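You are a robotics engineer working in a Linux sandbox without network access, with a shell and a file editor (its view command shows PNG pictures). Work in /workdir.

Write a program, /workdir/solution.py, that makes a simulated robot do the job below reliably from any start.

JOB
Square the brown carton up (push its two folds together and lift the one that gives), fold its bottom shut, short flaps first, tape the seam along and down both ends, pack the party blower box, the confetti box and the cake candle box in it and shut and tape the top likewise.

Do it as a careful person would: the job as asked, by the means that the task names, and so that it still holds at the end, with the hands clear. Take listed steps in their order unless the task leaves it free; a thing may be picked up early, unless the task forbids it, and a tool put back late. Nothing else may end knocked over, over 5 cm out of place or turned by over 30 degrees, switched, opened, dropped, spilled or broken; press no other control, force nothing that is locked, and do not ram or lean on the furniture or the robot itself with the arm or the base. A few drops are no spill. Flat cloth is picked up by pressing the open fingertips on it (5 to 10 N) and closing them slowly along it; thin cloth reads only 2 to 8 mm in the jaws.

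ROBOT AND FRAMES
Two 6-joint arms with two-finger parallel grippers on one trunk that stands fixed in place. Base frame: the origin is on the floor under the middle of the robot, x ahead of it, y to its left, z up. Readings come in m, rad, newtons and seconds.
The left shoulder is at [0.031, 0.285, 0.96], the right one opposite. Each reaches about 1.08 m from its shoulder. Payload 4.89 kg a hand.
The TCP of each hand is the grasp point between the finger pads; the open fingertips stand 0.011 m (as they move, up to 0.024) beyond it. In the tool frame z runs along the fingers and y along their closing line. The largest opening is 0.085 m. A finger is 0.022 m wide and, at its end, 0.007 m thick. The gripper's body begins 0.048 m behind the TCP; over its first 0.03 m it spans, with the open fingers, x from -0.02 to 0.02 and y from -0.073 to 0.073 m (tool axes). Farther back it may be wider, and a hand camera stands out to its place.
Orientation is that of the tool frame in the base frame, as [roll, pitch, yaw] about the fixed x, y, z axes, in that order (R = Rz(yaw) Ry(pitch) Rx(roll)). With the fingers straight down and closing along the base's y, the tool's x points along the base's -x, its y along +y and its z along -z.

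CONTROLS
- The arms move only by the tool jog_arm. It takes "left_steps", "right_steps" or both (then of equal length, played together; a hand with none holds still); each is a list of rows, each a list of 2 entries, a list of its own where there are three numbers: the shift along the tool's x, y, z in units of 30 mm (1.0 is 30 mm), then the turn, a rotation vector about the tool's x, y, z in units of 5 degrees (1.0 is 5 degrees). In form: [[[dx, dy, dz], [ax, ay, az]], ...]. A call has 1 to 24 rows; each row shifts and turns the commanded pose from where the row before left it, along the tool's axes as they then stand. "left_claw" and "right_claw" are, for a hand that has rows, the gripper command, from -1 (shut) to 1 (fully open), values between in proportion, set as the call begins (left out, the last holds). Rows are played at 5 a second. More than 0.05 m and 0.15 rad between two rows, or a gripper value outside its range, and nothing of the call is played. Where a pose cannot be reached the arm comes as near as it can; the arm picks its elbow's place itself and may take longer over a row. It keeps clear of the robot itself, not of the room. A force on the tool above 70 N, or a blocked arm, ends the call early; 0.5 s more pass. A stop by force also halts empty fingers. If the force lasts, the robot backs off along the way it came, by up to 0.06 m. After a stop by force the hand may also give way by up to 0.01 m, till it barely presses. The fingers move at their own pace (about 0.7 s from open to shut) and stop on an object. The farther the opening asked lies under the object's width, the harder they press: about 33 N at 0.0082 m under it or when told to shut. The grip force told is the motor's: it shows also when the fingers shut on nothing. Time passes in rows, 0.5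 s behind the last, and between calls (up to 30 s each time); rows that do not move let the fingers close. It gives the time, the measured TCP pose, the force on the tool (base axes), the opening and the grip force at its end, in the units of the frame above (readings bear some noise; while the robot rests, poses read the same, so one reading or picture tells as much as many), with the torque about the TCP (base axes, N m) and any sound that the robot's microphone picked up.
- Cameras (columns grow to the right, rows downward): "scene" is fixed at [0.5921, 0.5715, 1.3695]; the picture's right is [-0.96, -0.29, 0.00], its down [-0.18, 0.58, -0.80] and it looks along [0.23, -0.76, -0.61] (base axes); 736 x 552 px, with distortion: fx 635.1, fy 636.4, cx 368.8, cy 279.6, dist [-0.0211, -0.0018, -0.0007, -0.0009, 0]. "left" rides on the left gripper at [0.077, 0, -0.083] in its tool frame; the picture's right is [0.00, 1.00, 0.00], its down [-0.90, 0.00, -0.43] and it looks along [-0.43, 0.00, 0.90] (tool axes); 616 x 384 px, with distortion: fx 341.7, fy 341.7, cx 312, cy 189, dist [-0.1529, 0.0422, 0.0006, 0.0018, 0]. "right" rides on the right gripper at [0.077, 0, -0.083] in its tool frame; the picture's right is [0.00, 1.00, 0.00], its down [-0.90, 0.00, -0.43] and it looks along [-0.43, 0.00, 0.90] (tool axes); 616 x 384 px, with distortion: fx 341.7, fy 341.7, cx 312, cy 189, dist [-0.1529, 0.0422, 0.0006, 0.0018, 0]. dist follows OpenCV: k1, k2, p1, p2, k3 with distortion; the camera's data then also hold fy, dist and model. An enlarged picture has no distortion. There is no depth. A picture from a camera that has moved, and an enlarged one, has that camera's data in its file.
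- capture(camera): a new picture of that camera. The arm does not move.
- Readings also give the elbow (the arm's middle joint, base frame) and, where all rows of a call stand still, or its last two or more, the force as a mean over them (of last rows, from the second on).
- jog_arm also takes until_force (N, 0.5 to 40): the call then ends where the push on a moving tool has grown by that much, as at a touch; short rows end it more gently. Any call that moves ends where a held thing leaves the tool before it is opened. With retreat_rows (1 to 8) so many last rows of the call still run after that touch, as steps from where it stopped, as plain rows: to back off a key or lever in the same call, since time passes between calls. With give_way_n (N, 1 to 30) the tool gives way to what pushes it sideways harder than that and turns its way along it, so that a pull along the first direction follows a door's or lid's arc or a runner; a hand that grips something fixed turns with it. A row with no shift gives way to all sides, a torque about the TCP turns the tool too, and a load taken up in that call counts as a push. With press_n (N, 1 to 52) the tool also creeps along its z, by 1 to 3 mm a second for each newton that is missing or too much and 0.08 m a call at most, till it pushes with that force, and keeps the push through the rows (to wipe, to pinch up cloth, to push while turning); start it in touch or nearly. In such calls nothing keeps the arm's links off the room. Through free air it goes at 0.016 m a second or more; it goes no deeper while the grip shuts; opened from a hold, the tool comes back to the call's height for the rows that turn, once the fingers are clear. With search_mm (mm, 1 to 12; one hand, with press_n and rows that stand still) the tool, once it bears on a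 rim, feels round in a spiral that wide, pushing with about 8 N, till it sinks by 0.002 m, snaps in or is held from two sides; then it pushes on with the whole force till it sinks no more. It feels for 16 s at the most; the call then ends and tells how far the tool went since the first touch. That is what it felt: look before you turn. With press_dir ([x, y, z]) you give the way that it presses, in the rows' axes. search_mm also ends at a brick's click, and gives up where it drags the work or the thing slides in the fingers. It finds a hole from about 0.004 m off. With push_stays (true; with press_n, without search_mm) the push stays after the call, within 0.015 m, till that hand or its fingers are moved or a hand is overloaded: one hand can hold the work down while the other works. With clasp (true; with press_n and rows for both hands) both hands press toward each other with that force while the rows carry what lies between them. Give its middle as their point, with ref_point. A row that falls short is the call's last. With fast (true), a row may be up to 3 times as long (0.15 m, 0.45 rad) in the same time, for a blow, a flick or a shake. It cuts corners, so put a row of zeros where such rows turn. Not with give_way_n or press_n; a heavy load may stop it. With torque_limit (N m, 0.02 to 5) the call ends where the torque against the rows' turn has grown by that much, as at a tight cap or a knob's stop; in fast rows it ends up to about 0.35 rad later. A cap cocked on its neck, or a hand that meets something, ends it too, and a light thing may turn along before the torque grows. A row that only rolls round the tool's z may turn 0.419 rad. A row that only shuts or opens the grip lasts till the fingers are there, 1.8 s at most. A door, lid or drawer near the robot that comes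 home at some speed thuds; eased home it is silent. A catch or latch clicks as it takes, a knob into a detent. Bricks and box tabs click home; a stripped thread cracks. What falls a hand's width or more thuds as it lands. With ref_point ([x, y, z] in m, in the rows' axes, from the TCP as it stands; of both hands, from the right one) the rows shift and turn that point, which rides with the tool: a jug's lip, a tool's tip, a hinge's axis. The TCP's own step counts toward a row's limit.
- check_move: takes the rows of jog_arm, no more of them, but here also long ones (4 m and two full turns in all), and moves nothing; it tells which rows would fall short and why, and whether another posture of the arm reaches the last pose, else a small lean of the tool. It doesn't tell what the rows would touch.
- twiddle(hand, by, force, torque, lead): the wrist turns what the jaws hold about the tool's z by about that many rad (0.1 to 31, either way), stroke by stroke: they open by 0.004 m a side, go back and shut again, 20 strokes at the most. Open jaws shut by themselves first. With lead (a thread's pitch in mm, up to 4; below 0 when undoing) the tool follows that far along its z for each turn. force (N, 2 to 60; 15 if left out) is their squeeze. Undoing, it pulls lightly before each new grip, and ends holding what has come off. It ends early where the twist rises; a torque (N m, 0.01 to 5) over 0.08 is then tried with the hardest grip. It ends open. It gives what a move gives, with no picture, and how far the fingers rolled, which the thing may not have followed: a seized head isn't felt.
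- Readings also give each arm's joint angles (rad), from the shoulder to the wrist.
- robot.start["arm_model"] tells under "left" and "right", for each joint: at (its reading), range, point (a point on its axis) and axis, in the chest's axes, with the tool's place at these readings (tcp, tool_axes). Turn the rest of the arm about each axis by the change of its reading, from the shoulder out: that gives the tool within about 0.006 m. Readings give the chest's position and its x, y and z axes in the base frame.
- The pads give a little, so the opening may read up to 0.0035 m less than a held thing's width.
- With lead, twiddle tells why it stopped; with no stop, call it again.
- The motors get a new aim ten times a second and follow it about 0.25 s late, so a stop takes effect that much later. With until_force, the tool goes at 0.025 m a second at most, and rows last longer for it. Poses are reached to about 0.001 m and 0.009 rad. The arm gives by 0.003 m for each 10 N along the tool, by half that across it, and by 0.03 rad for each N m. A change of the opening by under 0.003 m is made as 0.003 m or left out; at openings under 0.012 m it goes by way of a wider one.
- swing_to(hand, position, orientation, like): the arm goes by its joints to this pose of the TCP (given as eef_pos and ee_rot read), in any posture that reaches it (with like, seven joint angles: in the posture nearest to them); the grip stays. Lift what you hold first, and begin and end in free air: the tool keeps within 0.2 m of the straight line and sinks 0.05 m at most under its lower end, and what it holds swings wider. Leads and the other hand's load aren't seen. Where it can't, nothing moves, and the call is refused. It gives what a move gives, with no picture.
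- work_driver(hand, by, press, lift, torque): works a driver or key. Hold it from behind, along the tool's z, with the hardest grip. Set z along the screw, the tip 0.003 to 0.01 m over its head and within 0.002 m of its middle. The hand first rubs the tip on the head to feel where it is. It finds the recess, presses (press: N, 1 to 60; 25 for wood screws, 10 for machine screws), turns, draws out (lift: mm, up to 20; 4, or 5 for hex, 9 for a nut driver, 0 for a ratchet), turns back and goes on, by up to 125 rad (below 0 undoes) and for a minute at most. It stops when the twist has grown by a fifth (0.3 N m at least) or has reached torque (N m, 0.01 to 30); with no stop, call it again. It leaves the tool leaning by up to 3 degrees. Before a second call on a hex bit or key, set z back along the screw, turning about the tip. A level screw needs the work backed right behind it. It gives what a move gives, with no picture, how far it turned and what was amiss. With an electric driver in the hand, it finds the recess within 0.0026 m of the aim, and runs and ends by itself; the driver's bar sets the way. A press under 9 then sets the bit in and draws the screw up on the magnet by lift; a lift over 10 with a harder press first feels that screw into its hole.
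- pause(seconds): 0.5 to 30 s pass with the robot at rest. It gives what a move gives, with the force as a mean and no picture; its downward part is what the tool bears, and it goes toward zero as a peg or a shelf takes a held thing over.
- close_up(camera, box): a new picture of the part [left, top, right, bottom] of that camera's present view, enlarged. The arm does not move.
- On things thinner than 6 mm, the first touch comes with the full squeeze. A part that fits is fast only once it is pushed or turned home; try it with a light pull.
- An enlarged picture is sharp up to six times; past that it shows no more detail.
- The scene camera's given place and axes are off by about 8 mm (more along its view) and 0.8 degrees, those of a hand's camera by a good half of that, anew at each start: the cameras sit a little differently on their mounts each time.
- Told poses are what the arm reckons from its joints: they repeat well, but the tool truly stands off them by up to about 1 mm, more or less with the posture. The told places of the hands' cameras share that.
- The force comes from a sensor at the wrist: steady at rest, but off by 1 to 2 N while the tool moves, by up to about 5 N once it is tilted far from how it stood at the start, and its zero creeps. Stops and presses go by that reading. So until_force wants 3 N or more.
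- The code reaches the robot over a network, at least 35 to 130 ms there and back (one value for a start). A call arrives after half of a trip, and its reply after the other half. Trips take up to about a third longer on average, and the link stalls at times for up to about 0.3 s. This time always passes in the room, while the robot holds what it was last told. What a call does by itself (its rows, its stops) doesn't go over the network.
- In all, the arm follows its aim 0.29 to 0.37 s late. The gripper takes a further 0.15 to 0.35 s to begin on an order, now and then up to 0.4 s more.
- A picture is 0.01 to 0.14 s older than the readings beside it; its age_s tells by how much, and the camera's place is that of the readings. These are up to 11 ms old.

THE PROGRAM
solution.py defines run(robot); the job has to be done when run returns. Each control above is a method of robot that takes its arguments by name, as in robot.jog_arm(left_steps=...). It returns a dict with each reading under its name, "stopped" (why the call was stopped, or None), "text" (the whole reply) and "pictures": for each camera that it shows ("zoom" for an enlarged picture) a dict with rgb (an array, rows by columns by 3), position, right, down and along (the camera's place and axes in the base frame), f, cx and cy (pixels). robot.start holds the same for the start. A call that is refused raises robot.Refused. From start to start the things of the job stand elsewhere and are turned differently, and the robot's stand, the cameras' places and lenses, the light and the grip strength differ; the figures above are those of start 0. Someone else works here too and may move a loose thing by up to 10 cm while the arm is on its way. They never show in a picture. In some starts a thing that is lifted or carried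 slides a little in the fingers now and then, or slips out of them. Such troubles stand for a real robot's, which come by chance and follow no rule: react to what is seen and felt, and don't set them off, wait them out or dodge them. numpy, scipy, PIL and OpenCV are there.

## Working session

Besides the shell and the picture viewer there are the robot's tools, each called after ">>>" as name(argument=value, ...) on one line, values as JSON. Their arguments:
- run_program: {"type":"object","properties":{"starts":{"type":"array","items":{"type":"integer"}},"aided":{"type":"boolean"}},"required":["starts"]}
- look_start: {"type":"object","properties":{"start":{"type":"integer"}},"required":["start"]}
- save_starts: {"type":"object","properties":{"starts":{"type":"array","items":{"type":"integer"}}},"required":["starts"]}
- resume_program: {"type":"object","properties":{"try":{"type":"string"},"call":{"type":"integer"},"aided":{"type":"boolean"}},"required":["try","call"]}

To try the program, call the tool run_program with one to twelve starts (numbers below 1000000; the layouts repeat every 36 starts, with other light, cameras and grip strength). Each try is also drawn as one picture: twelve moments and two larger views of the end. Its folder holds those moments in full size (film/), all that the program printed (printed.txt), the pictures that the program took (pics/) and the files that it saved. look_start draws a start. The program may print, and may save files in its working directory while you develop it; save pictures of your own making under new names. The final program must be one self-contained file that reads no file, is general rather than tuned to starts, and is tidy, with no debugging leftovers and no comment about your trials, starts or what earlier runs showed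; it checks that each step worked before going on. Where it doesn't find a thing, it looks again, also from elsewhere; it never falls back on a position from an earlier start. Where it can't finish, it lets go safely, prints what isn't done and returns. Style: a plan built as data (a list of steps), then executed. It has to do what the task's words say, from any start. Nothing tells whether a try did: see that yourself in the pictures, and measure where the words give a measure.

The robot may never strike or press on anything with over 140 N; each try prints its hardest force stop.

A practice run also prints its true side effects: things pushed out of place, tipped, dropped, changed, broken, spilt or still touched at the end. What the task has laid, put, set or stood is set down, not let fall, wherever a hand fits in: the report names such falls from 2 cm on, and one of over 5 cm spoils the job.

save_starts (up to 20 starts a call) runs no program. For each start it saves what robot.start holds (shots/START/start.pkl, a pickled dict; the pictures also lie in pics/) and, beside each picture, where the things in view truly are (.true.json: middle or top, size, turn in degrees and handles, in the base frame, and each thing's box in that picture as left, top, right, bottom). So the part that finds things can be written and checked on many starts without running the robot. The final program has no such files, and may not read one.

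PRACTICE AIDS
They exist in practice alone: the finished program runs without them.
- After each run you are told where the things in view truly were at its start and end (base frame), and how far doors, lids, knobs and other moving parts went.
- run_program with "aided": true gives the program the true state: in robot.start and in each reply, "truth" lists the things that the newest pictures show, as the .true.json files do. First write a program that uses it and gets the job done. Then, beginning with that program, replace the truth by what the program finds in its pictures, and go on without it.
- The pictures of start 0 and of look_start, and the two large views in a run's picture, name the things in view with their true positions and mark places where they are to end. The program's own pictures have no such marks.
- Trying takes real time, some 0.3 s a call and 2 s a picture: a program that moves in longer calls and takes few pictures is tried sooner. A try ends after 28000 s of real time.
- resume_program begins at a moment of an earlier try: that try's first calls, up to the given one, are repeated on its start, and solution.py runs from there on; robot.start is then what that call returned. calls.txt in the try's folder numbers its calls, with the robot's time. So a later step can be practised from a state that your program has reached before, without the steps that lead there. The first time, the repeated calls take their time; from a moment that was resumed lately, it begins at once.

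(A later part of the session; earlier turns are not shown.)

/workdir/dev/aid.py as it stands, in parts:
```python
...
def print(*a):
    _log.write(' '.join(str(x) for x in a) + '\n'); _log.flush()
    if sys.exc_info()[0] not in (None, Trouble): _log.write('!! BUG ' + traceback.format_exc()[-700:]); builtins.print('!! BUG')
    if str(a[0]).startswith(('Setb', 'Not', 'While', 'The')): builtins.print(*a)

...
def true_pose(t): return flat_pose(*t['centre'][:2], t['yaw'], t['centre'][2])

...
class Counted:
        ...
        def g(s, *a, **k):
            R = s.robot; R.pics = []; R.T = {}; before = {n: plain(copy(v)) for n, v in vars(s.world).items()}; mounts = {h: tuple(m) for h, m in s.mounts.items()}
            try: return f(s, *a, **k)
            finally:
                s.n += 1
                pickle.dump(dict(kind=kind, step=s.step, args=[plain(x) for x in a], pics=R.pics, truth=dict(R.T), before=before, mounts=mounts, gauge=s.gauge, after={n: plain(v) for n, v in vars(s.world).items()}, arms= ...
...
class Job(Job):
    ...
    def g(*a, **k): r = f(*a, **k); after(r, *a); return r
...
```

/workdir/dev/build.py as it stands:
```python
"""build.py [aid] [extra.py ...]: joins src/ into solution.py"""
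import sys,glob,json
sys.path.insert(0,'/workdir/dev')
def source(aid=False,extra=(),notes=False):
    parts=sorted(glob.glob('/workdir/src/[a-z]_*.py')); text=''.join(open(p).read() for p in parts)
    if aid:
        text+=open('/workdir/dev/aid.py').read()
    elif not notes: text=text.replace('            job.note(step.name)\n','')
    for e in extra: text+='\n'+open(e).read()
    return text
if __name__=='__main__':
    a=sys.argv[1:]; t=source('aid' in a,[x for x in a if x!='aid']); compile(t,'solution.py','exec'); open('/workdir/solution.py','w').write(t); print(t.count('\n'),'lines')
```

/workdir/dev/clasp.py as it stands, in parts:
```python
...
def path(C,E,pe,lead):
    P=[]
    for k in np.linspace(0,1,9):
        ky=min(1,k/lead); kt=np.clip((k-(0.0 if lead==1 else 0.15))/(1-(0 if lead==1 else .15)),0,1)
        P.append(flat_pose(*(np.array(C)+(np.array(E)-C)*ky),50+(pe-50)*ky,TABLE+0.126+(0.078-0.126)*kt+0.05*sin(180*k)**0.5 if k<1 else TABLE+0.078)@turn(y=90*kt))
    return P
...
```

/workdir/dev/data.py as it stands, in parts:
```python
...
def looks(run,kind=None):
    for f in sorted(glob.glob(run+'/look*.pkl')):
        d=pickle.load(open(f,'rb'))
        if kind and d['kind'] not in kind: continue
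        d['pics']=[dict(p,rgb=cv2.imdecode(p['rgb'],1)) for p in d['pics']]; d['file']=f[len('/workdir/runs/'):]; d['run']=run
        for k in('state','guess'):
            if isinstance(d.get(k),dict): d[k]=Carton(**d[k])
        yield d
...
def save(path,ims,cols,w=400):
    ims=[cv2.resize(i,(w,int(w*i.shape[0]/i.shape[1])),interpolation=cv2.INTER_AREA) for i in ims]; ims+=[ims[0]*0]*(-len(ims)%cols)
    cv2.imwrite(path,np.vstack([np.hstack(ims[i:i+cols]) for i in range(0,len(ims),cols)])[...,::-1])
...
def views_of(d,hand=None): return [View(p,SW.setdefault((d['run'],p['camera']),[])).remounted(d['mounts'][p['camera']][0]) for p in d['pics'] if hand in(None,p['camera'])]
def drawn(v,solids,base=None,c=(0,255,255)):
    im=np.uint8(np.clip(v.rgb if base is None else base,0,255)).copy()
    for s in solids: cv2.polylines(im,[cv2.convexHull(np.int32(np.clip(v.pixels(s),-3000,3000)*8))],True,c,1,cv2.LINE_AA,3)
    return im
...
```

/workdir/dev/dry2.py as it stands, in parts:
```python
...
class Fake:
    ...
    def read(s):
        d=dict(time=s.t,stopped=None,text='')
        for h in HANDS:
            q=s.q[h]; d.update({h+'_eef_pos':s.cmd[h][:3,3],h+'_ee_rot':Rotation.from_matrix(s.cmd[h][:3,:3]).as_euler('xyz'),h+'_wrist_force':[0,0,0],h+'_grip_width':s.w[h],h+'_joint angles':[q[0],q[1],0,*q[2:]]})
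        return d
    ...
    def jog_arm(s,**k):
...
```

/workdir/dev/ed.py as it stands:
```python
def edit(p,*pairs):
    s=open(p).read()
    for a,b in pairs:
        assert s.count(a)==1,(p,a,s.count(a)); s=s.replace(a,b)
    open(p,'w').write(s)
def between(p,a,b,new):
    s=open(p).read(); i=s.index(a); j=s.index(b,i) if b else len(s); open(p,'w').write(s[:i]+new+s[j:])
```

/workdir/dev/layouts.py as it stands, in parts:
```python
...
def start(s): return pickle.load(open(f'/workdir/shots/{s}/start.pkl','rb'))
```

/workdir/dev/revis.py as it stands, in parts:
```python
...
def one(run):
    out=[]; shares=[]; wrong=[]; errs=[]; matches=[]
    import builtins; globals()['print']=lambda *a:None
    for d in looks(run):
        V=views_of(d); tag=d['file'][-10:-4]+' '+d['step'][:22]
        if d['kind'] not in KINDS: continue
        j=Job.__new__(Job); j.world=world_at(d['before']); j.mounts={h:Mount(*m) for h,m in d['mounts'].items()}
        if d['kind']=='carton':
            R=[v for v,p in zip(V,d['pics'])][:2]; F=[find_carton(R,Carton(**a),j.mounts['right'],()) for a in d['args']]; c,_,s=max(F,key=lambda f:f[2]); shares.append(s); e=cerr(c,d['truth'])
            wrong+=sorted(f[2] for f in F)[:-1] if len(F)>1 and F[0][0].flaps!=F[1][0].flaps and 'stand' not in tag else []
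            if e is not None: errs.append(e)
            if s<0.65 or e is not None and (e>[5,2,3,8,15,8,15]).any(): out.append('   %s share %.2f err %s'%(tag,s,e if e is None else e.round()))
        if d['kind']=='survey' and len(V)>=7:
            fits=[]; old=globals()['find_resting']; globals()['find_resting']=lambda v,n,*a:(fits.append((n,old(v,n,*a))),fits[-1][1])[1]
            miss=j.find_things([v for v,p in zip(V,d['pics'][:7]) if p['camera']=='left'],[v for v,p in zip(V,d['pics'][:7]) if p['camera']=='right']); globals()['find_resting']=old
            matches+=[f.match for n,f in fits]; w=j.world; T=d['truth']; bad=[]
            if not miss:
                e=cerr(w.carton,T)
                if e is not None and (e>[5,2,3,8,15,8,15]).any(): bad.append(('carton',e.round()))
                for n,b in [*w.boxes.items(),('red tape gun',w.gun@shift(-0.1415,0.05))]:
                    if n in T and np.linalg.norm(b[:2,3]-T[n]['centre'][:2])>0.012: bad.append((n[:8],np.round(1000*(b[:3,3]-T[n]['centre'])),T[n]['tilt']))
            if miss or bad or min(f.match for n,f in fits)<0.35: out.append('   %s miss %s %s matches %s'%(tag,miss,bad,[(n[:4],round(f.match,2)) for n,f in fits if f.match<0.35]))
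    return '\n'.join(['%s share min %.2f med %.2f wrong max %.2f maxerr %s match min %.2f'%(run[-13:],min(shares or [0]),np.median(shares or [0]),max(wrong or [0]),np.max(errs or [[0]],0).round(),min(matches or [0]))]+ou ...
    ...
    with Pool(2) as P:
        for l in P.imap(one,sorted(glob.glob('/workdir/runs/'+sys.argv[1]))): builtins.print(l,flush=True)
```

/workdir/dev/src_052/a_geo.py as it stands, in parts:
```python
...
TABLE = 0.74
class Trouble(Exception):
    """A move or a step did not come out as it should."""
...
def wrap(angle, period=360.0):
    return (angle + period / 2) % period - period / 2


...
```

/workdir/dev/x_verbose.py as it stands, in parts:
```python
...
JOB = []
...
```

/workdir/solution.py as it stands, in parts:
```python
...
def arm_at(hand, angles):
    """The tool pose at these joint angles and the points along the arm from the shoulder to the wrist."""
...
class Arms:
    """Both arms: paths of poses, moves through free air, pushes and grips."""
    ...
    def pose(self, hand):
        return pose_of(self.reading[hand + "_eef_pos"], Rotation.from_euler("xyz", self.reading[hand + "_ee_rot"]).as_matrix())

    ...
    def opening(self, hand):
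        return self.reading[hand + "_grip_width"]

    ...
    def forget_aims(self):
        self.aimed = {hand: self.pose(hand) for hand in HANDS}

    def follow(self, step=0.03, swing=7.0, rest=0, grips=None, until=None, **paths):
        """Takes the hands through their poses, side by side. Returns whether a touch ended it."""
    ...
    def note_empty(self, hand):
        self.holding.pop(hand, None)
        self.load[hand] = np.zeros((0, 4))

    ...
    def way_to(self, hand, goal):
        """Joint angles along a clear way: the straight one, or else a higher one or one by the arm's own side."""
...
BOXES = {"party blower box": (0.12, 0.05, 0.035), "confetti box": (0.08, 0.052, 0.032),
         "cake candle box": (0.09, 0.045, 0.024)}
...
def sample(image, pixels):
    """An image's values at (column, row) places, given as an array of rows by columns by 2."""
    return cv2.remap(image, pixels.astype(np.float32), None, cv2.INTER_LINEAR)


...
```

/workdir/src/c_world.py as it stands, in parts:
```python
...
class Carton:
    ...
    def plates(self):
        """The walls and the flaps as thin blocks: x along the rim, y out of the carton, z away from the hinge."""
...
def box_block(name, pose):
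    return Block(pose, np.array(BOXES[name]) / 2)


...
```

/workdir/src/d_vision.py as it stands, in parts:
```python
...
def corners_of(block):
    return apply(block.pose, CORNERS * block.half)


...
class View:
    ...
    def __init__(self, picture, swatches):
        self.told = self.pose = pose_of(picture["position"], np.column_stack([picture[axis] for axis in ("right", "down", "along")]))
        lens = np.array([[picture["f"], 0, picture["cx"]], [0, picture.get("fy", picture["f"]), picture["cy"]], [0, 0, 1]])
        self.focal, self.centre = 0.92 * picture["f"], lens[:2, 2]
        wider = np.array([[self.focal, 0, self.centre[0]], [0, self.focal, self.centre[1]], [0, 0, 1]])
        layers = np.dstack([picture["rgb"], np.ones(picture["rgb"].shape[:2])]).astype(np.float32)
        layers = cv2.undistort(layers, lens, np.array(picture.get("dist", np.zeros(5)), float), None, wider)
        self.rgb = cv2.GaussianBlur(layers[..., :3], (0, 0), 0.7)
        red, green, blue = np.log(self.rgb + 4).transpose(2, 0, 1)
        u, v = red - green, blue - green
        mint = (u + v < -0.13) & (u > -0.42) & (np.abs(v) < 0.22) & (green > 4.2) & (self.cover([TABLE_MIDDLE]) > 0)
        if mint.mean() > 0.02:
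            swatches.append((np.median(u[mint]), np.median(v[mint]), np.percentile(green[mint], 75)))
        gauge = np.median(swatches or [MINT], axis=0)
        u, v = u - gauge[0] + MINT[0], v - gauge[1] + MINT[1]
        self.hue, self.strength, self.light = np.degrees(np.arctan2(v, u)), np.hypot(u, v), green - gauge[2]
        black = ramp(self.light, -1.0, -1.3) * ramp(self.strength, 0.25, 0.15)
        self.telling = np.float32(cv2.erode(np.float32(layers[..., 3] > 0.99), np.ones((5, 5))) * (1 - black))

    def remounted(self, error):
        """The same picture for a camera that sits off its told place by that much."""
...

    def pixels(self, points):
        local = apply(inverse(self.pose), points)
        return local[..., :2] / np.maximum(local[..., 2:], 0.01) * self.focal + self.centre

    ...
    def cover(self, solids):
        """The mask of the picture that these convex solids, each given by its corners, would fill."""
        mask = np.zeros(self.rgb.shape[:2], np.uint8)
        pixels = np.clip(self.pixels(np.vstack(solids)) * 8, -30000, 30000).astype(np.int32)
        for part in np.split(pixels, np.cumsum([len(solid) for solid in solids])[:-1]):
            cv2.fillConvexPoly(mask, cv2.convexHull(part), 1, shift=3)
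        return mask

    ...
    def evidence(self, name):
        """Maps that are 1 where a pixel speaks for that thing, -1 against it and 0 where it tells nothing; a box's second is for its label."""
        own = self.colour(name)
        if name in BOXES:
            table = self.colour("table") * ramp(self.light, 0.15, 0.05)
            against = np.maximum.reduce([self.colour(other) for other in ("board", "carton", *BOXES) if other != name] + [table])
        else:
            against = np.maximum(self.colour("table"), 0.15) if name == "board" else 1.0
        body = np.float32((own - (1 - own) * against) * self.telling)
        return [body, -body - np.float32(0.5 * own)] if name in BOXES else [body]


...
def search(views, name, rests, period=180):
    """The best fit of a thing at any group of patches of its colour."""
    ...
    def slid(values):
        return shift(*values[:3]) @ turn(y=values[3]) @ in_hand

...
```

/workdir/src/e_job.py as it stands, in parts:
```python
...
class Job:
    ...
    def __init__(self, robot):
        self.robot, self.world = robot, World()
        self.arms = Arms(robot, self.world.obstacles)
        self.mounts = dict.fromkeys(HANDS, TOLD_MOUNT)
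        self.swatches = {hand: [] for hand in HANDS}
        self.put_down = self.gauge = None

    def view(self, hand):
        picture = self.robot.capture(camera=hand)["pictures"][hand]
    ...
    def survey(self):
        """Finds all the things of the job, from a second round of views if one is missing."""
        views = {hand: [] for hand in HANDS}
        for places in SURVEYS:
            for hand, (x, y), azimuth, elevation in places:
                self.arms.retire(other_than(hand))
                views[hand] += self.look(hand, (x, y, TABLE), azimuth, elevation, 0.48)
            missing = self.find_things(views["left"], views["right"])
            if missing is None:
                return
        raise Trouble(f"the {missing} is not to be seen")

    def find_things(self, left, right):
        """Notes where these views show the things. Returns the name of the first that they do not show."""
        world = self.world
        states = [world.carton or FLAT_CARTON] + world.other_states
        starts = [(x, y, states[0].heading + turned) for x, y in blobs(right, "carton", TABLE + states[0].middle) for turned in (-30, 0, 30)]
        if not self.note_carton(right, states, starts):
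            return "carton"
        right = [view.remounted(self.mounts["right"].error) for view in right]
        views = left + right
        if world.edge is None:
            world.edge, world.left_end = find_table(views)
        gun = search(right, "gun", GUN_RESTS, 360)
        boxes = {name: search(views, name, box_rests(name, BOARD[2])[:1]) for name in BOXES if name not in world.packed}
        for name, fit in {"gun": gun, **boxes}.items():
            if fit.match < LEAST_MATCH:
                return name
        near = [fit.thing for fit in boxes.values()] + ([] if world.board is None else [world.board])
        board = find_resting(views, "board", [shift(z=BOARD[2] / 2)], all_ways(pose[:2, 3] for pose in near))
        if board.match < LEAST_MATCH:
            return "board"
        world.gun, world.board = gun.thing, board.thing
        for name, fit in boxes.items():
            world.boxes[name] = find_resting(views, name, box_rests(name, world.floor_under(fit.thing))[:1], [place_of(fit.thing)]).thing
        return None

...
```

```bash
cd /workdir && export OMP_NUM_THREADS=1 OPENBLAS_NUM_THREADS=1 && sed -n '/# pack the confetti/,$p' runs/059_start1032/log.txt | head -48 | cut -c1-140 | tail -32; ls runs/059_start1032/look*|tail -14; cat > /tmp/a.py <<'EOF'
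exec(open('/workdir/dev/data.py').read())
L=[d for d in looks('/workdir/runs/059_start1032') if d['kind']=='survey' and 'confetti' in d['step']]
d=L[0]; V=views_of(d); print(d['file'],len(V))
print(d['before']['boxes']['confetti box'], d['truth'].get('confetti box'))
t=true_pose(d['truth']['confetti box'])
ims=[drawn(v,[corners_of(box_block('confetti box',t))]) for v in V]
save('/workdir/v/t.png',ims,4,400)
EOF
python3 /tmp/a.py
```

```text
    ~ 273 travel:383 l [ 0.3 -0.3 -0.4] [ 0.  1. -0.] 0.0687  
    ~ 274 travel:383 l [ 0.4  0.1 -0.2] [ 1.  0. -0.] 0.0687  
    ~ 275 travel:383 r [ 0.3 -0.2 -0.7] [-0.  0.  0.] 0.0800  
    ~ 276 travel:383 r [ 0.3 -0.2  0.3] [-0. -0.  0.] 0.0800  
  box right confetti box [-3.  -2.   0.  -0.4]  match 0.63
    ~ 278 pick_box:1572 r [0.5 0.2 0.1] [-1. -0.  0.] 0.0800  
    ~ 279 approach:289 r [0.3 0.1 0. ] [-0.  0.  0.] 0.0800  
    ~ 280 grip:296 r [ 0.8 -0.1  2.6] [-1.  0.  0.] 0.0525  
   take the confetti box 0.0525 11.1 [0.6 0.6 2.6]
    ~ 281 pick_box:1579 r [ 0.3 -0.  -1. ] [-0.  0.  0.] 0.0525  
    ~ 282 travel:383 r [ 0.4  0.  -0.6] [0. 1. 0.] 0.0525  
   slide -54.0
Setback while trying to pack the confetti box: the confetti box sits askew in the fingers.
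    ~ 284 back_off:393 l [0.5 0.6 0.3] [ 1. -0. -0.] 0.0687  
    ~ 285 back_off:393 r [ 0.8  0.2 -1.3] [ 0.  1. -0.] 0.0525  
    ~ 286 travel:383 r [ 0.4  0.3 -0.8] [-1.  1.  0.] 0.0525  
    ~ 287 travel:383 r [ 0.1 -0.1 -0.6] [0. 1. 0.] 0.0513  
   slide -54.0
    ~ 289 set_box_down:1591 r [ 0.4  0.3 -0.9] [-1.  1.  0.] 0.0513  
    ~ 290 approach:289 r [ 0.3  0.4 -0.8] [-1.  1.  0.] 0.0513  
    ~ 291 set_box_down:1593 r [0.2 0.1 0. ] [-0.  0. -0.] 0.0513 stopped in row 9 (right hand): the f 
    ~ 292 grip:296 r [ 0.7  0.2 -0.1] [-1.  0.  0.] 0.0687  
    ~ 293 set_box_down:1596 r [ 0.1  0.1 -0.7] [-0.  0.  0.] 0.0687  
    ~ 294 travel:383 r [0.6 0.  0.1] [ 0.  0. -0.] 0.0687  
    ~ 295 travel:383 r [ 0.6 -0.3  0. ] [1. 0. 0.] 0.0687  
    ~ 296 travel:383 l [ 0.8 -0.3 -0.2] [ 1.  1. -0.] 0.0853  
    ~ 298 travel:383 l [ 1.6 -0.  -0.7] [ 2. -1. -0.] 0.0847  
    ~ 300 travel:383 l [0.1 0.6 0.1] [ 1.  0. -0.] 0.0847  
    ~ 301 travel:383 l [1.1 0.1 0.6] [-0.  2. -0.] 0.0847  
    ~ 303 travel:383 l [ 0.5 -0.3  0.8] [ 0.  1. -0.] 0.0847  
    ~ 304 travel:383 r [ 0.3  0.3 -0.3] [ 0. -1.  0.] 0.0847  
    ~ 306 travel:383 r [ 0.3 -0.2  0. ] [ 0.  0. -0.] 0.0847  
runs/059_start1032/look19.pkl
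runs/059_start1032/look20.pkl
runs/059_start1032/look21.pkl
runs/059_start1032/look22.pkl
runs/059_start1032/look23.pkl
runs/059_start1032/look24.pkl
runs/059_start1032/look25.pkl
runs/059_start1032/look26.pkl
runs/059_start1032/look27.pkl
runs/059_start1032/look28.pkl
runs/059_start1032/look29.pkl
runs/059_start1032/look30.pkl
runs/059_start1032/look31.pkl
runs/059_start1032/look32.pkl
059_start1032/look25.pkl 12
[[ 1.     0.007  0.     0.833]
 [-0.007  1.     0.    -0.048]
 [ 0.     0.     1.     0.756]
 [ 0.     0.     0.     1.   ]] {'name': 'confetti box', 'centre': [0.825, -0.048, 0.756], 'size': [0.08, 0.052, 0.032], 'yaw': 179.0, 'tilt': 0, 'foot_top_z': [0.74, 0.772]}
```

View /workdir/v/t.png

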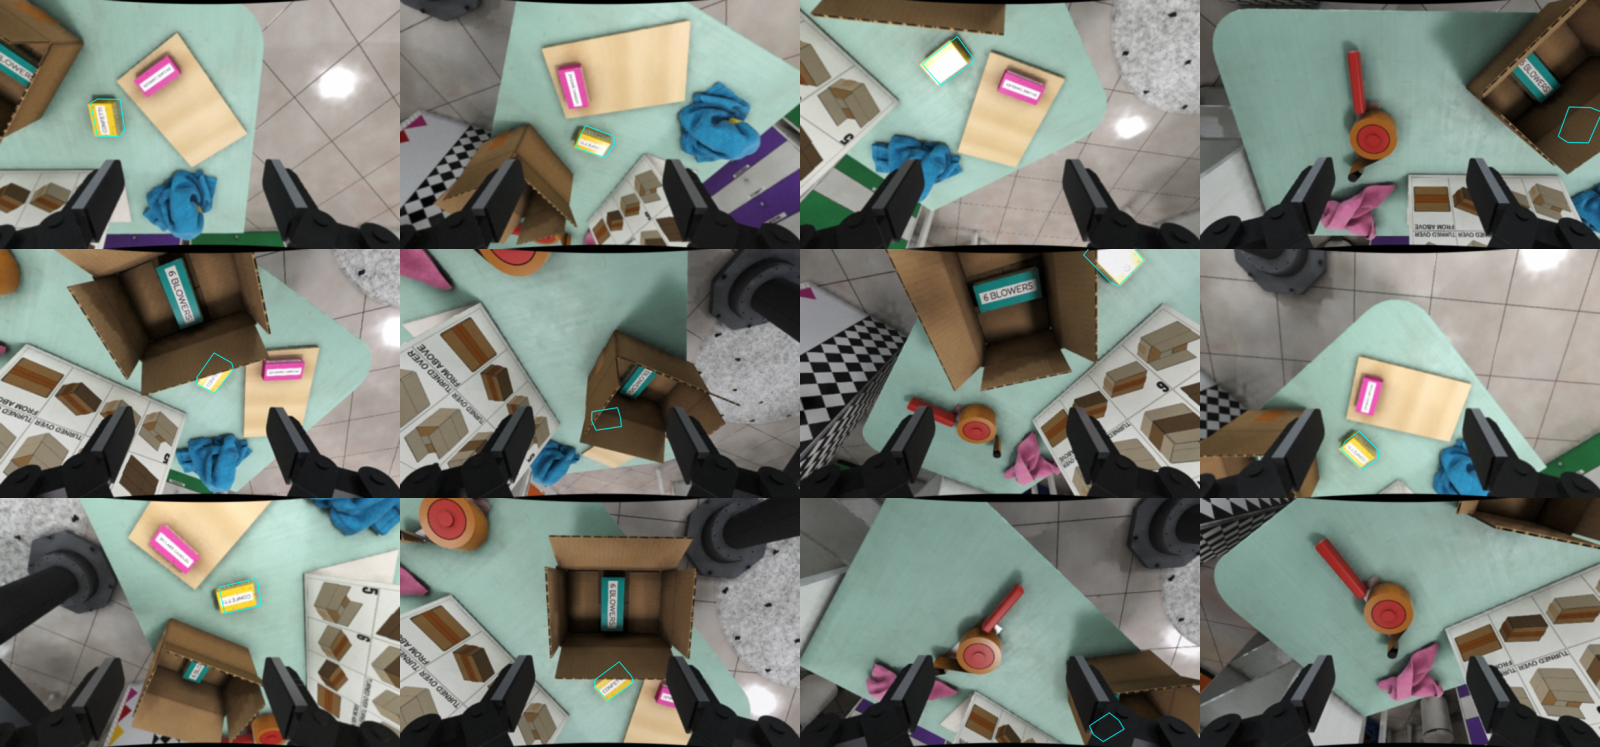

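```bash
cd /workdir && export OMP_NUM_THREADS=1 OPENBLAS_NUM_THREADS=1 && python3 - <<'EOF'
import sys; sys.path.insert(0,'dev')
from ed import *
edit('src/d_vision.py',('''np.ones((5, 5))) * (1 - black))
''','''np.ones((5, 5))) * (1 - black))
        self.screen = 0
'''),('''    def pixels(self, points):
''','''    def screened(self, blocks):
        """The same picture, in which nothing speaks against a thing where these blocks may hide it."""
        view = copy(self)
        view.screen = self.cover([corners_of(block) for block in blocks])
        return view

    def pixels(self, points):
'''),('''(1 - own) * against) * self.telling)''','''(1 - own) * against * (1 - self.screen)) * self.telling)'''))
edit('src/e_job.py',('''        views = left + right
''','''        views = [view.screened(world.carton.plates()) for view in left + right]
'''),('''        self.put_down = self.gauge = None
''','''        self.put_down = self.gauge = None
        self.survey_turn = 0
'''),('''        """Finds all the things of the job, from a second round of views if one is missing."""''','''        """Finds all the things of the job, from a second round of views if one is missing, and from other sides after a failure."""'''),
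('''(x, y, TABLE), azimuth, elevation, 0.48)''','''(x, y, TABLE), azimuth + self.survey_turn, elevation, 0.48)'''),
('''                return
        raise Trouble(f"the {missing} is not to be seen")''','''                self.survey_turn = 0
                return
        self.survey_turn = wrap(self.survey_turn + 25, 90)
        raise Trouble(f"the {missing} is not to be seen")'''))
EOF
grep -n "def wrap" -A4 src/a_geo.py; sed -n 1,148p src/c_world.py
```

```text
41:def wrap(angle, period=360.0):
42-    return (angle + period / 2) % period - period / 2
43-
44-
45-def pose_of(point=(0, 0, 0), axes=np.eye(3)):


# ---------------------------------------------------------------- the things

LONG, SHORT, WALL, FLAP, CARD = 0.223, 0.153, 0.101, 0.076, 0.0035
FRONT, LEFT, BACK, RIGHT = range(4)
BOXES = {"party blower box": (0.12, 0.05, 0.035), "confetti box": (0.08, 0.052, 0.032),
         "cake candle box": (0.09, 0.045, 0.024)}
BOARD = (0.17, 0.28, 0.011)
TABLE_CORNER = 0.07

# The tape gun's frame lies in its roller, with x from the handle to the roller and y toward the roll.
GUN_HEIGHT, ROLLER, ROLL = 0.029, 0.012, 0.0535
GUN_MIDDLE, GUN_HOLD = np.array([-0.13, 0.05, 0]), shift(-0.195, 0.033)
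GUN_GRIP = GUN_HOLD @ turn(y=-45) @ turn(x=180)
GUN_BALLS = np.vstack([balls((-0.28, 0.033, 0), (-0.16, 0.033, 0), 0.018, 5), balls((-0.06, 0.02, 0), (-0.005, 0.005, 0), 0.03, 3),
                       [(-0.1035, 0.059, 0, 0.058)]])


@dataclass(frozen=True)
class Carton:
    """The carton as a tube of four walls, with the flaps of the end that is being worked on.

    Its frame lies on the table under its middle, with y along the long walls. Standing, the end that
    is worked on is on top; lying, it points along -x and the back wall is the roof.
    """
    x: float
    y: float
    heading: float
    corner: float = 2.0
    flaps: tuple = (0.0, 0.0, 0.0, 0.0)
    lying: bool = True
    sealed: bool = False

    @property
    def frame(self):
        return flat_pose(self.x, self.y, self.heading)

    @property
    def half_depth(self):
        return SHORT / 2 * sin(self.corner)

    @property
    def skew(self):
        """How far the front wall's middle lies to the left of the carton's."""
        return SHORT / 2 * cos(self.corner)

    @property
    def middle(self):
        return self.half_depth + CARD / 2 if self.lying else WALL / 2 + (CARD if self.sealed else FLAP)

    @property
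    def rim(self):
        return self.middle + WALL / 2

    @property
    def body(self):
        """The frame in the middle of the tube, with z out of the end that is worked on."""
        return self.frame @ shift(z=self.middle) @ turn(y=-90 * self.lying)

    @property
    def block(self):
        ahead = WALL / 2 + FLAP * max(0.0, cos(min(np.abs(self.flaps))))
        behind = WALL / 2 + (CARD if self.sealed else FLAP)
        flare = FLAP * max(0.0, sin(-min(self.flaps)))
        half = np.array([self.half_depth + CARD + flare, LONG / 2 + abs(self.skew), (ahead + behind) / 2])
        return Block(self.body @ shift(z=(ahead - behind) / 2), half)

    def plates(self):
        """The walls and the flaps as thin blocks: x along the rim, y out of the carton, z away from the hinge."""
        plates, depth, skew = [], self.half_depth, self.skew
        walls = (((-depth, skew), 90, LONG), ((0, LONG / 2), self.corner - 90, SHORT),
                 ((depth, -skew), -90, LONG), ((0, -LONG / 2), self.corner + 90, SHORT))
        for ((x, y), heading, width), fold in zip(walls, self.flaps):
            wall, hinge = self.body @ shift(x, y) @ turn(z=heading), WALL / 2 - (CARD if width == SHORT else 0)
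            plates.append(Block(wall, np.array([width / 2, CARD / 2, hinge])))
            flap = np.array([width / 2 - (0.004 if width == SHORT else 0.002), CARD / 2, FLAP / 2])
            plates.append(Block(wall @ shift(z=hinge) @ turn(x=fold) @ shift(z=FLAP / 2), flap))
            plates.append(Block(wall @ shift(z=-hinge) @ turn(x=180 - 90 * self.sealed) @ shift(z=FLAP / 2), flap))
        return plates

    def at(self, frame, **changes):
        return replace(self, x=frame[0, 3], y=frame[1, 3], heading=heading_of(frame), **changes)


def gun_blocks(gun):
    return [Block(gun @ shift(-0.075, 0.05), np.array([0.088, 0.0625, GUN_HEIGHT])),
            Block(gun @ shift(-0.225, 0.033), np.array([0.07, 0.014, 0.018]))]


def box_block(name, pose):
    return Block(pose, np.array(BOXES[name]) / 2)


def as_it_lies(name, pose):
    """The level frame of a box that lies flat or on its side, with its length, width and height in that frame."""
    length, width, height = BOXES[name]
    return (pose, length, width, height) if pose[2, 2] > 0.7 else (pose @ turn(x=-90), length, height, width)


class World:
    """Where the things were last seen."""

    def __init__(self):
        self.edge = self.left_end = self.board = self.gun = self.gun_home = self.carton = None
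        self.other_states = []
        self.boxes = {}
        self.packed = []
        self.held = set()

    @property
    def stack(self):
        """How high the packed boxes stand over the table."""
        return CARD + 0.001 + sum(BOXES[name][2] for name in self.packed)

    def in_carton(self, pose):
        return self.carton.sealed and bool(np.all(np.abs(apply(inverse(self.carton.frame), pose[:3, 3])[:2]) < (SHORT / 2, LONG / 2)))

    def inside_table(self, points):
        """How far these points keep from the table's near edge, its left end and the round corner between them."""
        beyond = np.maximum([self.edge + TABLE_CORNER - points[:, 0], points[:, 1] + TABLE_CORNER - self.left_end], 0)
        return TABLE_CORNER - np.hypot(*beyond).max()

    def floor_under(self, pose):
        """How high over the table a box rests at that place."""
        if self.in_carton(pose):
            return self.stack if abs(apply(inverse(self.carton.frame), pose[:3, 3])[1]) < 0.035 else CARD
        return BOARD[2] * np.all(np.abs(apply(inverse(self.board), pose[:3, 3])[:2]) < np.array(BOARD[:2]) / 2)

    def boxes_besides(self, name):
        return [box_block(other, pose) for other, pose in self.boxes.items() if other != name]

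    def left_things(self):
        blocks = [box_block(name, pose) for name, pose in self.boxes.items() if name not in self.held]
        return blocks + ([] if self.board is None else [Block(self.board, np.array(BOARD) / 2)])

    def right_things(self):
        return [] if self.gun is None or "gun" in self.held else gun_blocks(self.gun)

    def obstacles(self):
        """The table, the strip behind the work where other things stand, the robot's stand and the things of the job."""
        edge = self.edge or 0.5
        blocks = [Block(shift(edge + 0.4, 0, TABLE - 0.05), np.array([0.4, 1.0, 0.05])),
                  Block(shift(max(edge, 0.57) + 0.62, 0, TABLE + 0.1), np.array([0.2, 0.6, 0.1])),
                  Block(shift(0.02, 0, 0.4), np.array([0.19, 0.56, 0.41]))]
        if self.carton is not None and "carton" not in self.held:
            blocks += [state.block for state in (self.carton, *self.other_states)]
        return blocks + self.left_things() + self.right_things()
```

```bash
cd /workdir && export OMP_NUM_THREADS=1 OPENBLAS_NUM_THREADS=1 && cat > /tmp/a.py <<'EOF'
exec(open('/workdir/dev/data.py').read())
for run,n in(('059_start1037','cake candle box'),('057_start1036','confetti box'),('059_start1042','party blower box'),('059_start1032','confetti box')):
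  for d in looks('/workdir/runs/'+run):
    if n in d['step'] and n in d['truth'] and d['kind'] in('survey','box'): print(d['file'],d['kind'],d['args'][:1],d['truth'][n]['centre'],d['truth'][n]['yaw'])
L=[d for d in looks('/workdir/runs/059_start1015') if d['kind'] in('held','gauge') and 'top' in d['step']]
ims=[np.uint8(np.clip(views_of(d)[0].rgb,0,255)) for d in L[:4]]
save('/workdir/v/t.png',ims,4,380)
EOF
python3 /tmp/a.py
```

```text
059_start1037/look27.pkl box ['right'] [0.787, 0.073, 0.763] -110.0
059_start1037/look28.pkl survey [] [0.833, 0.042, 0.763] -110.0
059_start1037/look29.pkl box ['right'] [0.833, 0.042, 0.763] -110.0
059_start1037/look30.pkl box ['right'] [0.776, -0.198, 0.823] 49.0
057_start1036/look22.pkl box ['left'] [0.765, 0.307, 0.767] 4.0
057_start1036/look23.pkl survey [] [0.741, 0.25, 0.767] 4.0
057_start1036/look24.pkl box ['right'] [0.741, 0.25, 0.767] 4.0
057_start1036/look25.pkl box ['right'] [0.697, -0.204, 0.795] -131.0
059_start1042/look19.pkl box ['left'] [0.784, 0.196, 0.768] -25.0
059_start1042/look20.pkl box ['right'] [0.856, -0.024, 0.757] -180.0
059_start1042/look21.pkl survey [] [0.923, -0.036, 0.757] 179.0
059_start1042/look22.pkl box ['right'] [0.923, -0.036, 0.757] 179.0
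059_start1042/look23.pkl box ['right'] [0.728, -0.203, 0.761] 49.0
059_start1032/look23.pkl box ['left'] [0.884, 0.193, 0.767] -52.0
059_start1032/look24.pkl box ['right'] [0.83, -0.05, 0.756] 180.0
059_start1032/look25.pkl survey [] [0.825, -0.048, 0.756] 179.0
059_start1032/look26.pkl survey [] [0.825, -0.048, 0.756] 179.0
059_start1032/look27.pkl survey [] [0.825, -0.048, 0.756] 179.0
059_start1032/look28.pkl survey [] [0.825, -0.048, 0.756] 179.0
059_start1032/look29.pkl survey [] [0.825, -0.048, 0.756] 179.0
059_start1032/look30.pkl survey [] [0.825, -0.048, 0.756] 179.0
059_start1032/look31.pkl survey [] [0.825, -0.048, 0.756] 179.0
059_start1032/look32.pkl survey [] [0.825, -0.048, 0.756] 179.0
```

View /workdir/v/t.png

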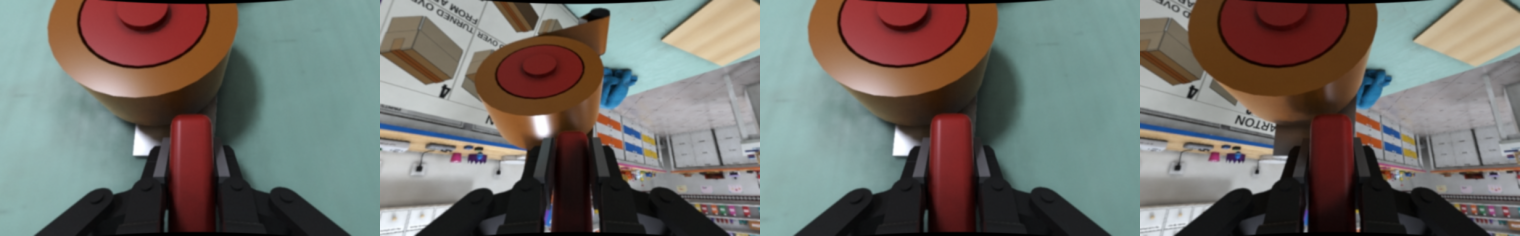

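```bash
cd /workdir && export OMP_NUM_THREADS=1 OPENBLAS_NUM_THREADS=1 && python3 - <<'EOF'
import sys; sys.path.insert(0,'dev')
from ed import *
edit('dev/revis.py',("""if miss or bad or min(f.match for n,f in fits)<0.35: out.append('   %s miss %s %s matches %s'%(tag,miss,bad,[(n[:4],round(f.match,2)) for n,f in fits if f.match<0.35]))""",
"""mid=[(n[:4],round(f.match,2)) for n,f in fits if 0.1<f.match<0.33 and n!='gun']
            if miss or bad or mid: out.append('   %s miss %s %s matches %s'%(tag,miss,bad,mid))"""),
("builtins.print(l,flush=True)","('\\n' in l or 'carton' in KINDS) and builtins.print(l,flush=True)"))
EOF
time python3 dev/revis.py '059_*' survey 2>&1 | cut -c1-220; ls runs/057_start1029/film; python3 -c "
from PIL import Image
print(Image.open('/workdir/runs/057_start1029/film.png').size)"
```

```text
059_start1017 share min 0.00 med 0.00 wrong max 0.00 maxerr [0] match min 0.00
   look11 tape the bottom miss None [('carton', array([ 1.,  0.,  1.,  0.,  0.,  0., 36.]))] matches []
059_start1032 share min 0.00 med 0.00 wrong max 0.00 maxerr [0] match min 0.00
   look25 pack the confetti box miss None [] matches [('conf', 0.3)]
   look26 pack the confetti box miss None [] matches [('conf', 0.3), ('conf', 0.33)]
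   look27 pack the confetti box miss None [] matches [('conf', 0.3)]
   look28 pack the confetti box miss None [] matches [('conf', 0.3), ('conf', 0.33)]
   look29 pack the confetti box miss None [] matches [('conf', 0.3)]
   look30 pack the confetti box miss None [] matches [('conf', 0.3)]
   look31 pack the confetti box miss None [] matches [('conf', 0.3)]
   look32 pack the confetti box miss None [] matches [('conf', 0.31), ('conf', 0.33)]
00_0s.png
01_42s.png
02_77s.png
03_121s.png
04_178s.png
05_251s.png
06_390s.png
07_544s.png
08_715s.png
09_838s.png
10_984s.png
11_1107s.png
(1280, 1000)
real	1m21.593s
user	2m34.271s
sys	0m0.634s
```

```bash
cd /workdir && export OMP_NUM_THREADS=1 OPENBLAS_NUM_THREADS=1 && cat > /tmp/a.py <<'EOF'
exec(open('/workdir/dev/data.py').read())
import re
ims=[]
for run in ('057_start1029','057_start1024','059_start1039'):
    L=[d for d in looks('/workdir/runs/'+run) if d['kind']=='carton' and "top's tape" in d['step']]
    ims+=[p['rgb'] for p in L[-1]['pics'][:2]]
    P=sorted(glob.glob('/workdir/runs/%s/pics/*.png'%run))[-2:]
    ims+=[cv2.imread(p)[...,::-1] for p in P]; print(P)
save('/workdir/v/t.png',ims,4,400)
EOF
python3 /tmp/a.py
```

```text
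['/workdir/runs/057_start1029/pics/512_right.png', '/workdir/runs/057_start1029/pics/515_left.png']
['/workdir/runs/057_start1024/pics/508_right.png', '/workdir/runs/057_start1024/pics/511_left.png']
['/workdir/runs/059_start1039/pics/431_right.png', '/workdir/runs/059_start1039/pics/434_left.png']
```

View /workdir/v/t.png

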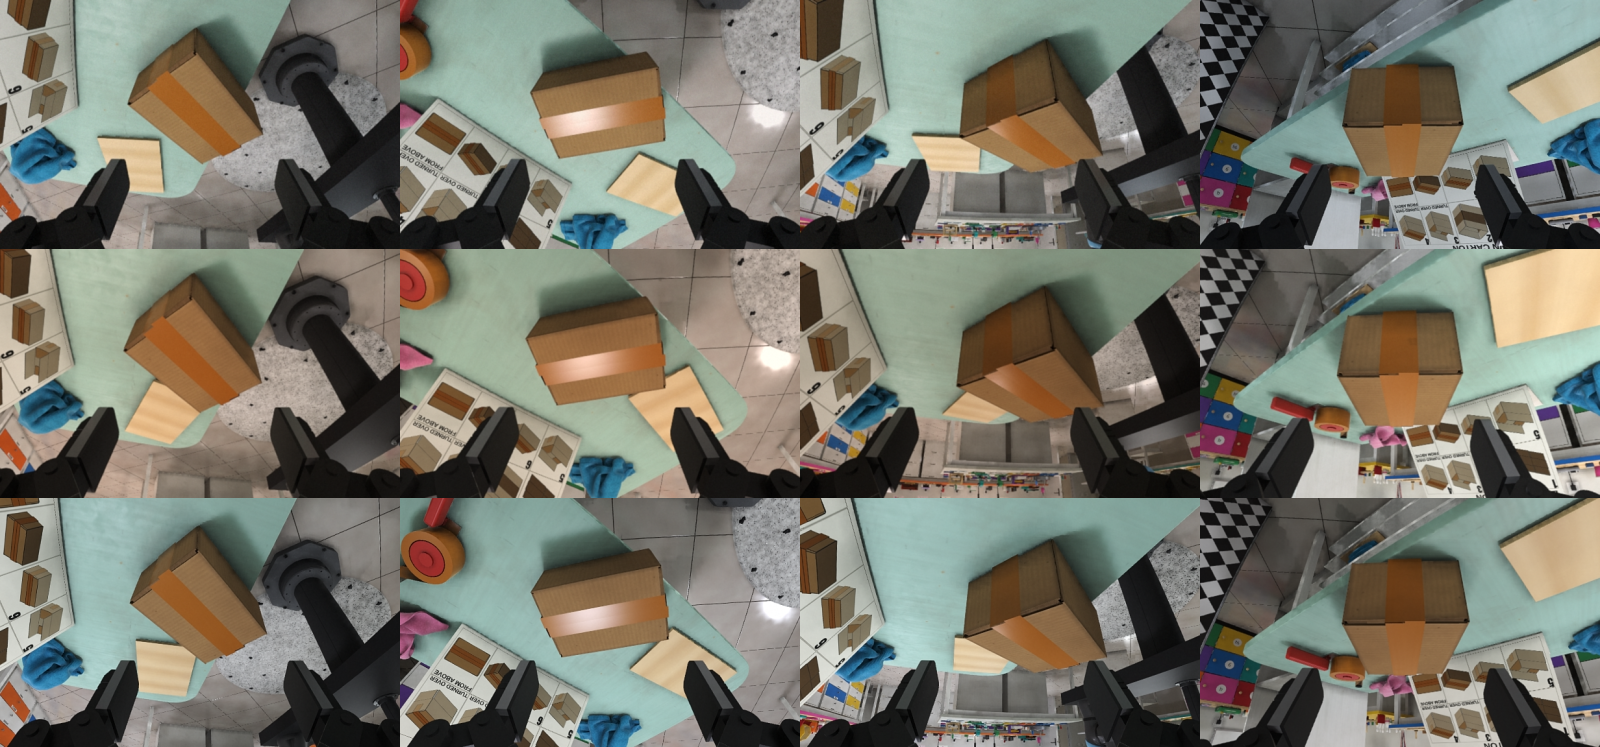

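```bash
cd /workdir && for f in runs/04[4-9]_*/log.txt runs/05[0-79]_*/log.txt; do grep -B1 -H "^Setback.*slipped" $f | grep -v "^--" | sed 's/runs\///; s/\/log.txt//; s/Setback while trying to//; s/the commanded.*//; s/has slipped.*//; s/the held thing left the tool//' | cut -c1-110 | paste - - | cut -c1-190; done; ls -d runs/04[4-9]_* runs/05[0-79]_* | wc -l
```

```text
051_start132-   !! call 147 stopped in row 5 (right hand): ; 	051_start132: tape the bottom: the tape gun's handle 
051_start132-   !! call 305 stopped in row 11 (right hand): ; 	051_start132: pack the party blower box: the party blower box 
052_start1009-   take the confetti box 0.052 11.2 [-0.1  0.3 -0.3]	052_start1009: pack the confetti box: the confetti box 
052_start1009-   !! call 390 stopped in row 7 (right hand): ; 	052_start1009: tape the top: the tape gun's handle 
052_start1011-   !! call 130 stopped in row 7 (right hand): ; 	052_start1011: tape the bottom: the tape gun's handle 
052_start1011-   !! call 173 stopped in row 6 (right hand): ; 	052_start1011: tape the bottom: the tape gun's handle 
052_start1011-   !! call 221 stopped in row 8 (right hand): ; 	052_start1011: tape the bottom: the tape gun's handle 
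052_start1013-   !! call 197 stopped in row 21 (right hand): ; 	052_start1013: put the tape gun back after the bottom: the tape gun's handle 
052_start1016-   !! call 402 stopped in row 7 (right hand): ; 	052_start1016: tape the top: the tape gun's handle 
052_start1020-   take the party blower box 0.0496 9.3 [0.6 0.2 0.9]	052_start1020: pack the party blower box: the party blower box 
052_start1031-   !! call 199 stopped in row 19 (right hand): ; 	052_start1031: put the tape gun back after the bottom: the tape gun's handle 
059_start1012-    ~ 127 take_gun:1360 r [-1.9 -0.5  0.1] [ 2.  1. -0.] 0.0000 stopped in row 7 (right hand): t	059_start1012: tape the bottom: the tape gun 
059_start1015-    ~ 148 take_gun:1360 r [ 1.1  0.7 -0.3] [-2. -0. -0.] 0.0000 stopped in row 7 (right hand): t	059_start1015: tape the bottom: the tape gun 
059_start1017-    ~ 130 take_gun:1360 r [ 1.6 -1.4  0.7] [-1. -3.  0.] 0.0000 stopped in row 7 (right hand): t	059_start1017: tape the bottom: the tape gun 
64
```

```bash
cd /workdir && python3 - <<'EOF'
import glob,re
rows=[]
for f in sorted(glob.glob('runs/05[12479]_*/log.txt')):
    L=[l for l in open(f) if not l.startswith('    ~')]
    out=[]
    for i,l in enumerate(L):
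        m=re.match(r"   take the tape gun\S* ?\S* (0\.\d+) ([\d.]+)",l)
        if m:
            nxt=''.join(L[i+1:i+4]); g=re.search(r'gauge front (\S+)',nxt); s=re.search(r'gun slid.* (\S+) deg',nxt)
            out.append('%s/%s/%s'%(m[2],g[1] if g else '?','SLIP' if 'left the tool' in nxt and not s else s[1] if s else '-'))
    print(f[5:-8],' '.join(out))
EOF
```

```text
051_start132 30.7/-3.7/SLIP 30.0/-1.1/-0.0 30.4/-3.5/3.9
051_start229 37.3/-1.7/0.5 37.6/-2.7/0.2
051_start65 40.4/-2.1/0.7 40.1/-1.5/0.0
051_start95 34.3/-2.3/-0.3
052_start1008 23.9/-5.7/0.8 23.7/-4.5/-0.2
052_start1009 22.1/0.1/0.1 22.7/-1.9/SLIP 22.8/-2.3/0.1
052_start1010 
052_start1011 29.8/-4.9/SLIP 29.5/-5.5/SLIP 29.7/-4.7/0.9
052_start1013 22.2/-5.9/-0.1 23.1/-4.7/-17.3
052_start1014 29.4/-3.5/0.4 28.6/-1.5/-0.1
052_start1016 38.8/-4.5/0.4 38.8/-4.1/SLIP
052_start1018 22.5/-3.5/-0.3 22.7/-3.3/0.1
052_start1019 20.4/-3.5/1.7 20.6/-5.3/0.6
052_start1020 25.8/-4.5/0.9 25.4/-2.7/0.2 26.5/?/1.1 25.3/-4.7/1.3 25.8/-4.5/0.2
052_start1023 30.7/-3.5/0.2 30.2/-7.9/0.5
052_start1031 36.1/-2.9/-0.5
054_start1031 36.2/?/-
057_start1022 35.1/-2.5/0.1 34.6/-4.9/0.0
057_start1024 21.4/-4.1/0.0 21.3/-4.5/-0.0 21.6/-3.7/0.2
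057_start1025 31.5/-4.7/0.2
057_start1026 32.4/-0.3/-0.4 32.6/-7.5/0.7
057_start1027 40.5/-3.7/0.9 40.6/-3.9/1.0
057_start1028 37.3/-2.3/-0.1 37.9/-2.3/-0.0
057_start1029 33.6/-3.1/0.0 32.9/-2.5/-0.2 33.5/-4.5/-0.1
057_start1030 40.4/-4.1/0.8 40.2/-3.3/0.6
057_start1033 29.8/-3.1/0.6 29.5/-7.1/-0.2
057_start1034 26.8/-0.9/0.4 26.6/-4.5/0.5
057_start1035 43.6/-1.3/-0.9 43.7/-1.1/-0.9
057_start1036 41.4/0.3/-0.1 41.6/-1.9/-0.1
059_start1012 41.7/5.4/SLIP 41.8/1.6/-0.4 41.7/1.0/0.0
059_start1015 31.2/-3.0/SLIP 30.7/-3.4/-0.2 30.7/-2.0/-81.3 31.1/-1.8/-0.3
059_start1017 31.5/1.4/SLIP 31.8/-0.6/-0.4 31.8/2.8/-0.3
059_start1021 40.7/1.6/-0.1 40.3/-1.6/-0.2
059_start1032 23.5/0.2/1.4
059_start1037 24.9/0.8/0.2 24.9/-2.2/0.2
059_start1038 28.9/1.4/0.4 28.2/2.2/0.3
059_start1039 24.8/2.4/0.1 25.0/2.4/-0.0
059_start1040 23.1/0.8/-0.1 22.9/0.4/1.0
059_start1041 40.7/0.6/-0.1 41.1/-0.0/-0.1
059_start1042 32.3/-3.0/0.3 32.9/-1.8/0.5
059_start1061 42.6/4.6/-0.5 42.8/2.6/-0.5
```

```bash
cd /workdir && cat > dev/x_drop.py <<'EOF'

# dev only: lets things go in mid-carry, to practise the recoveries
import random
_travel, _done, _rng = Arms.travel, set(), []
DROP_STEPS = None
def _tr(s, hand, goal, grip=None):
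    what, step = s.holding.get(hand, ('',))[0], JOB[0].step
    if not _rng:
        _rng.append(random.Random(int(1e6 * abs(s.robot.start['left_eef_pos'][0] + s.robot.start['right_eef_pos'][1])) + SEED)); r = _rng[0]
        _rng.append(DROP_STEPS or ['pack the ' + n for n in r.sample(list(BOXES), 2)] + [r.choice(['tape the top', 'put the tape gun back after the top'])])
    r, steps = _rng
    if what and 'flap' not in what and step in steps and step not in _done and hand == 'right':
        _done.add(step); poses = [arm_at(hand, a)[0] for a in s.way_to(hand, goal)]
        share = r.uniform(0.1, 0.9) if 'gun' in what else min(1.0, r.uniform(0.2, 1.3))
        s.follow(step=0.045, swing=8.3, **{hand: poses[:1 + int(share * (len(poses) - 1))]}); w = s.opening(hand)
        for to in (w + 0.012, w - 0.005):
            s.reading = s.robot.jog_arm(**{hand + '_steps': [[[0, 0, 0], [0, 0, 0]]] * 4, hand + '_claw': to / 0.0425 - 1})
        s.forget_aims(); s.note_empty(hand)
        raise Trouble('INJECTED drop of %s at %.2f, %s' % (what, share, np.round(1000 * s.pose(hand)[:3, 3])))
    return _travel(s, hand, goal, grip)
Arms.travel = _tr
SEED = 0
EOF
python3 dev/build.py aid dev/x_verbose.py dev/x_drop.py && python3 - <<'EOF'
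import ast,sys
src=open('/workdir/solution.py').read(); g={}; import os; os.chdir('/tmp'); exec(compile(src,'s','exec'),g); print('loads', g['Arms'].travel)
EOF
```

```text
1951 lines
loads <function _tr at 0x7f2cdbfb5580>
```

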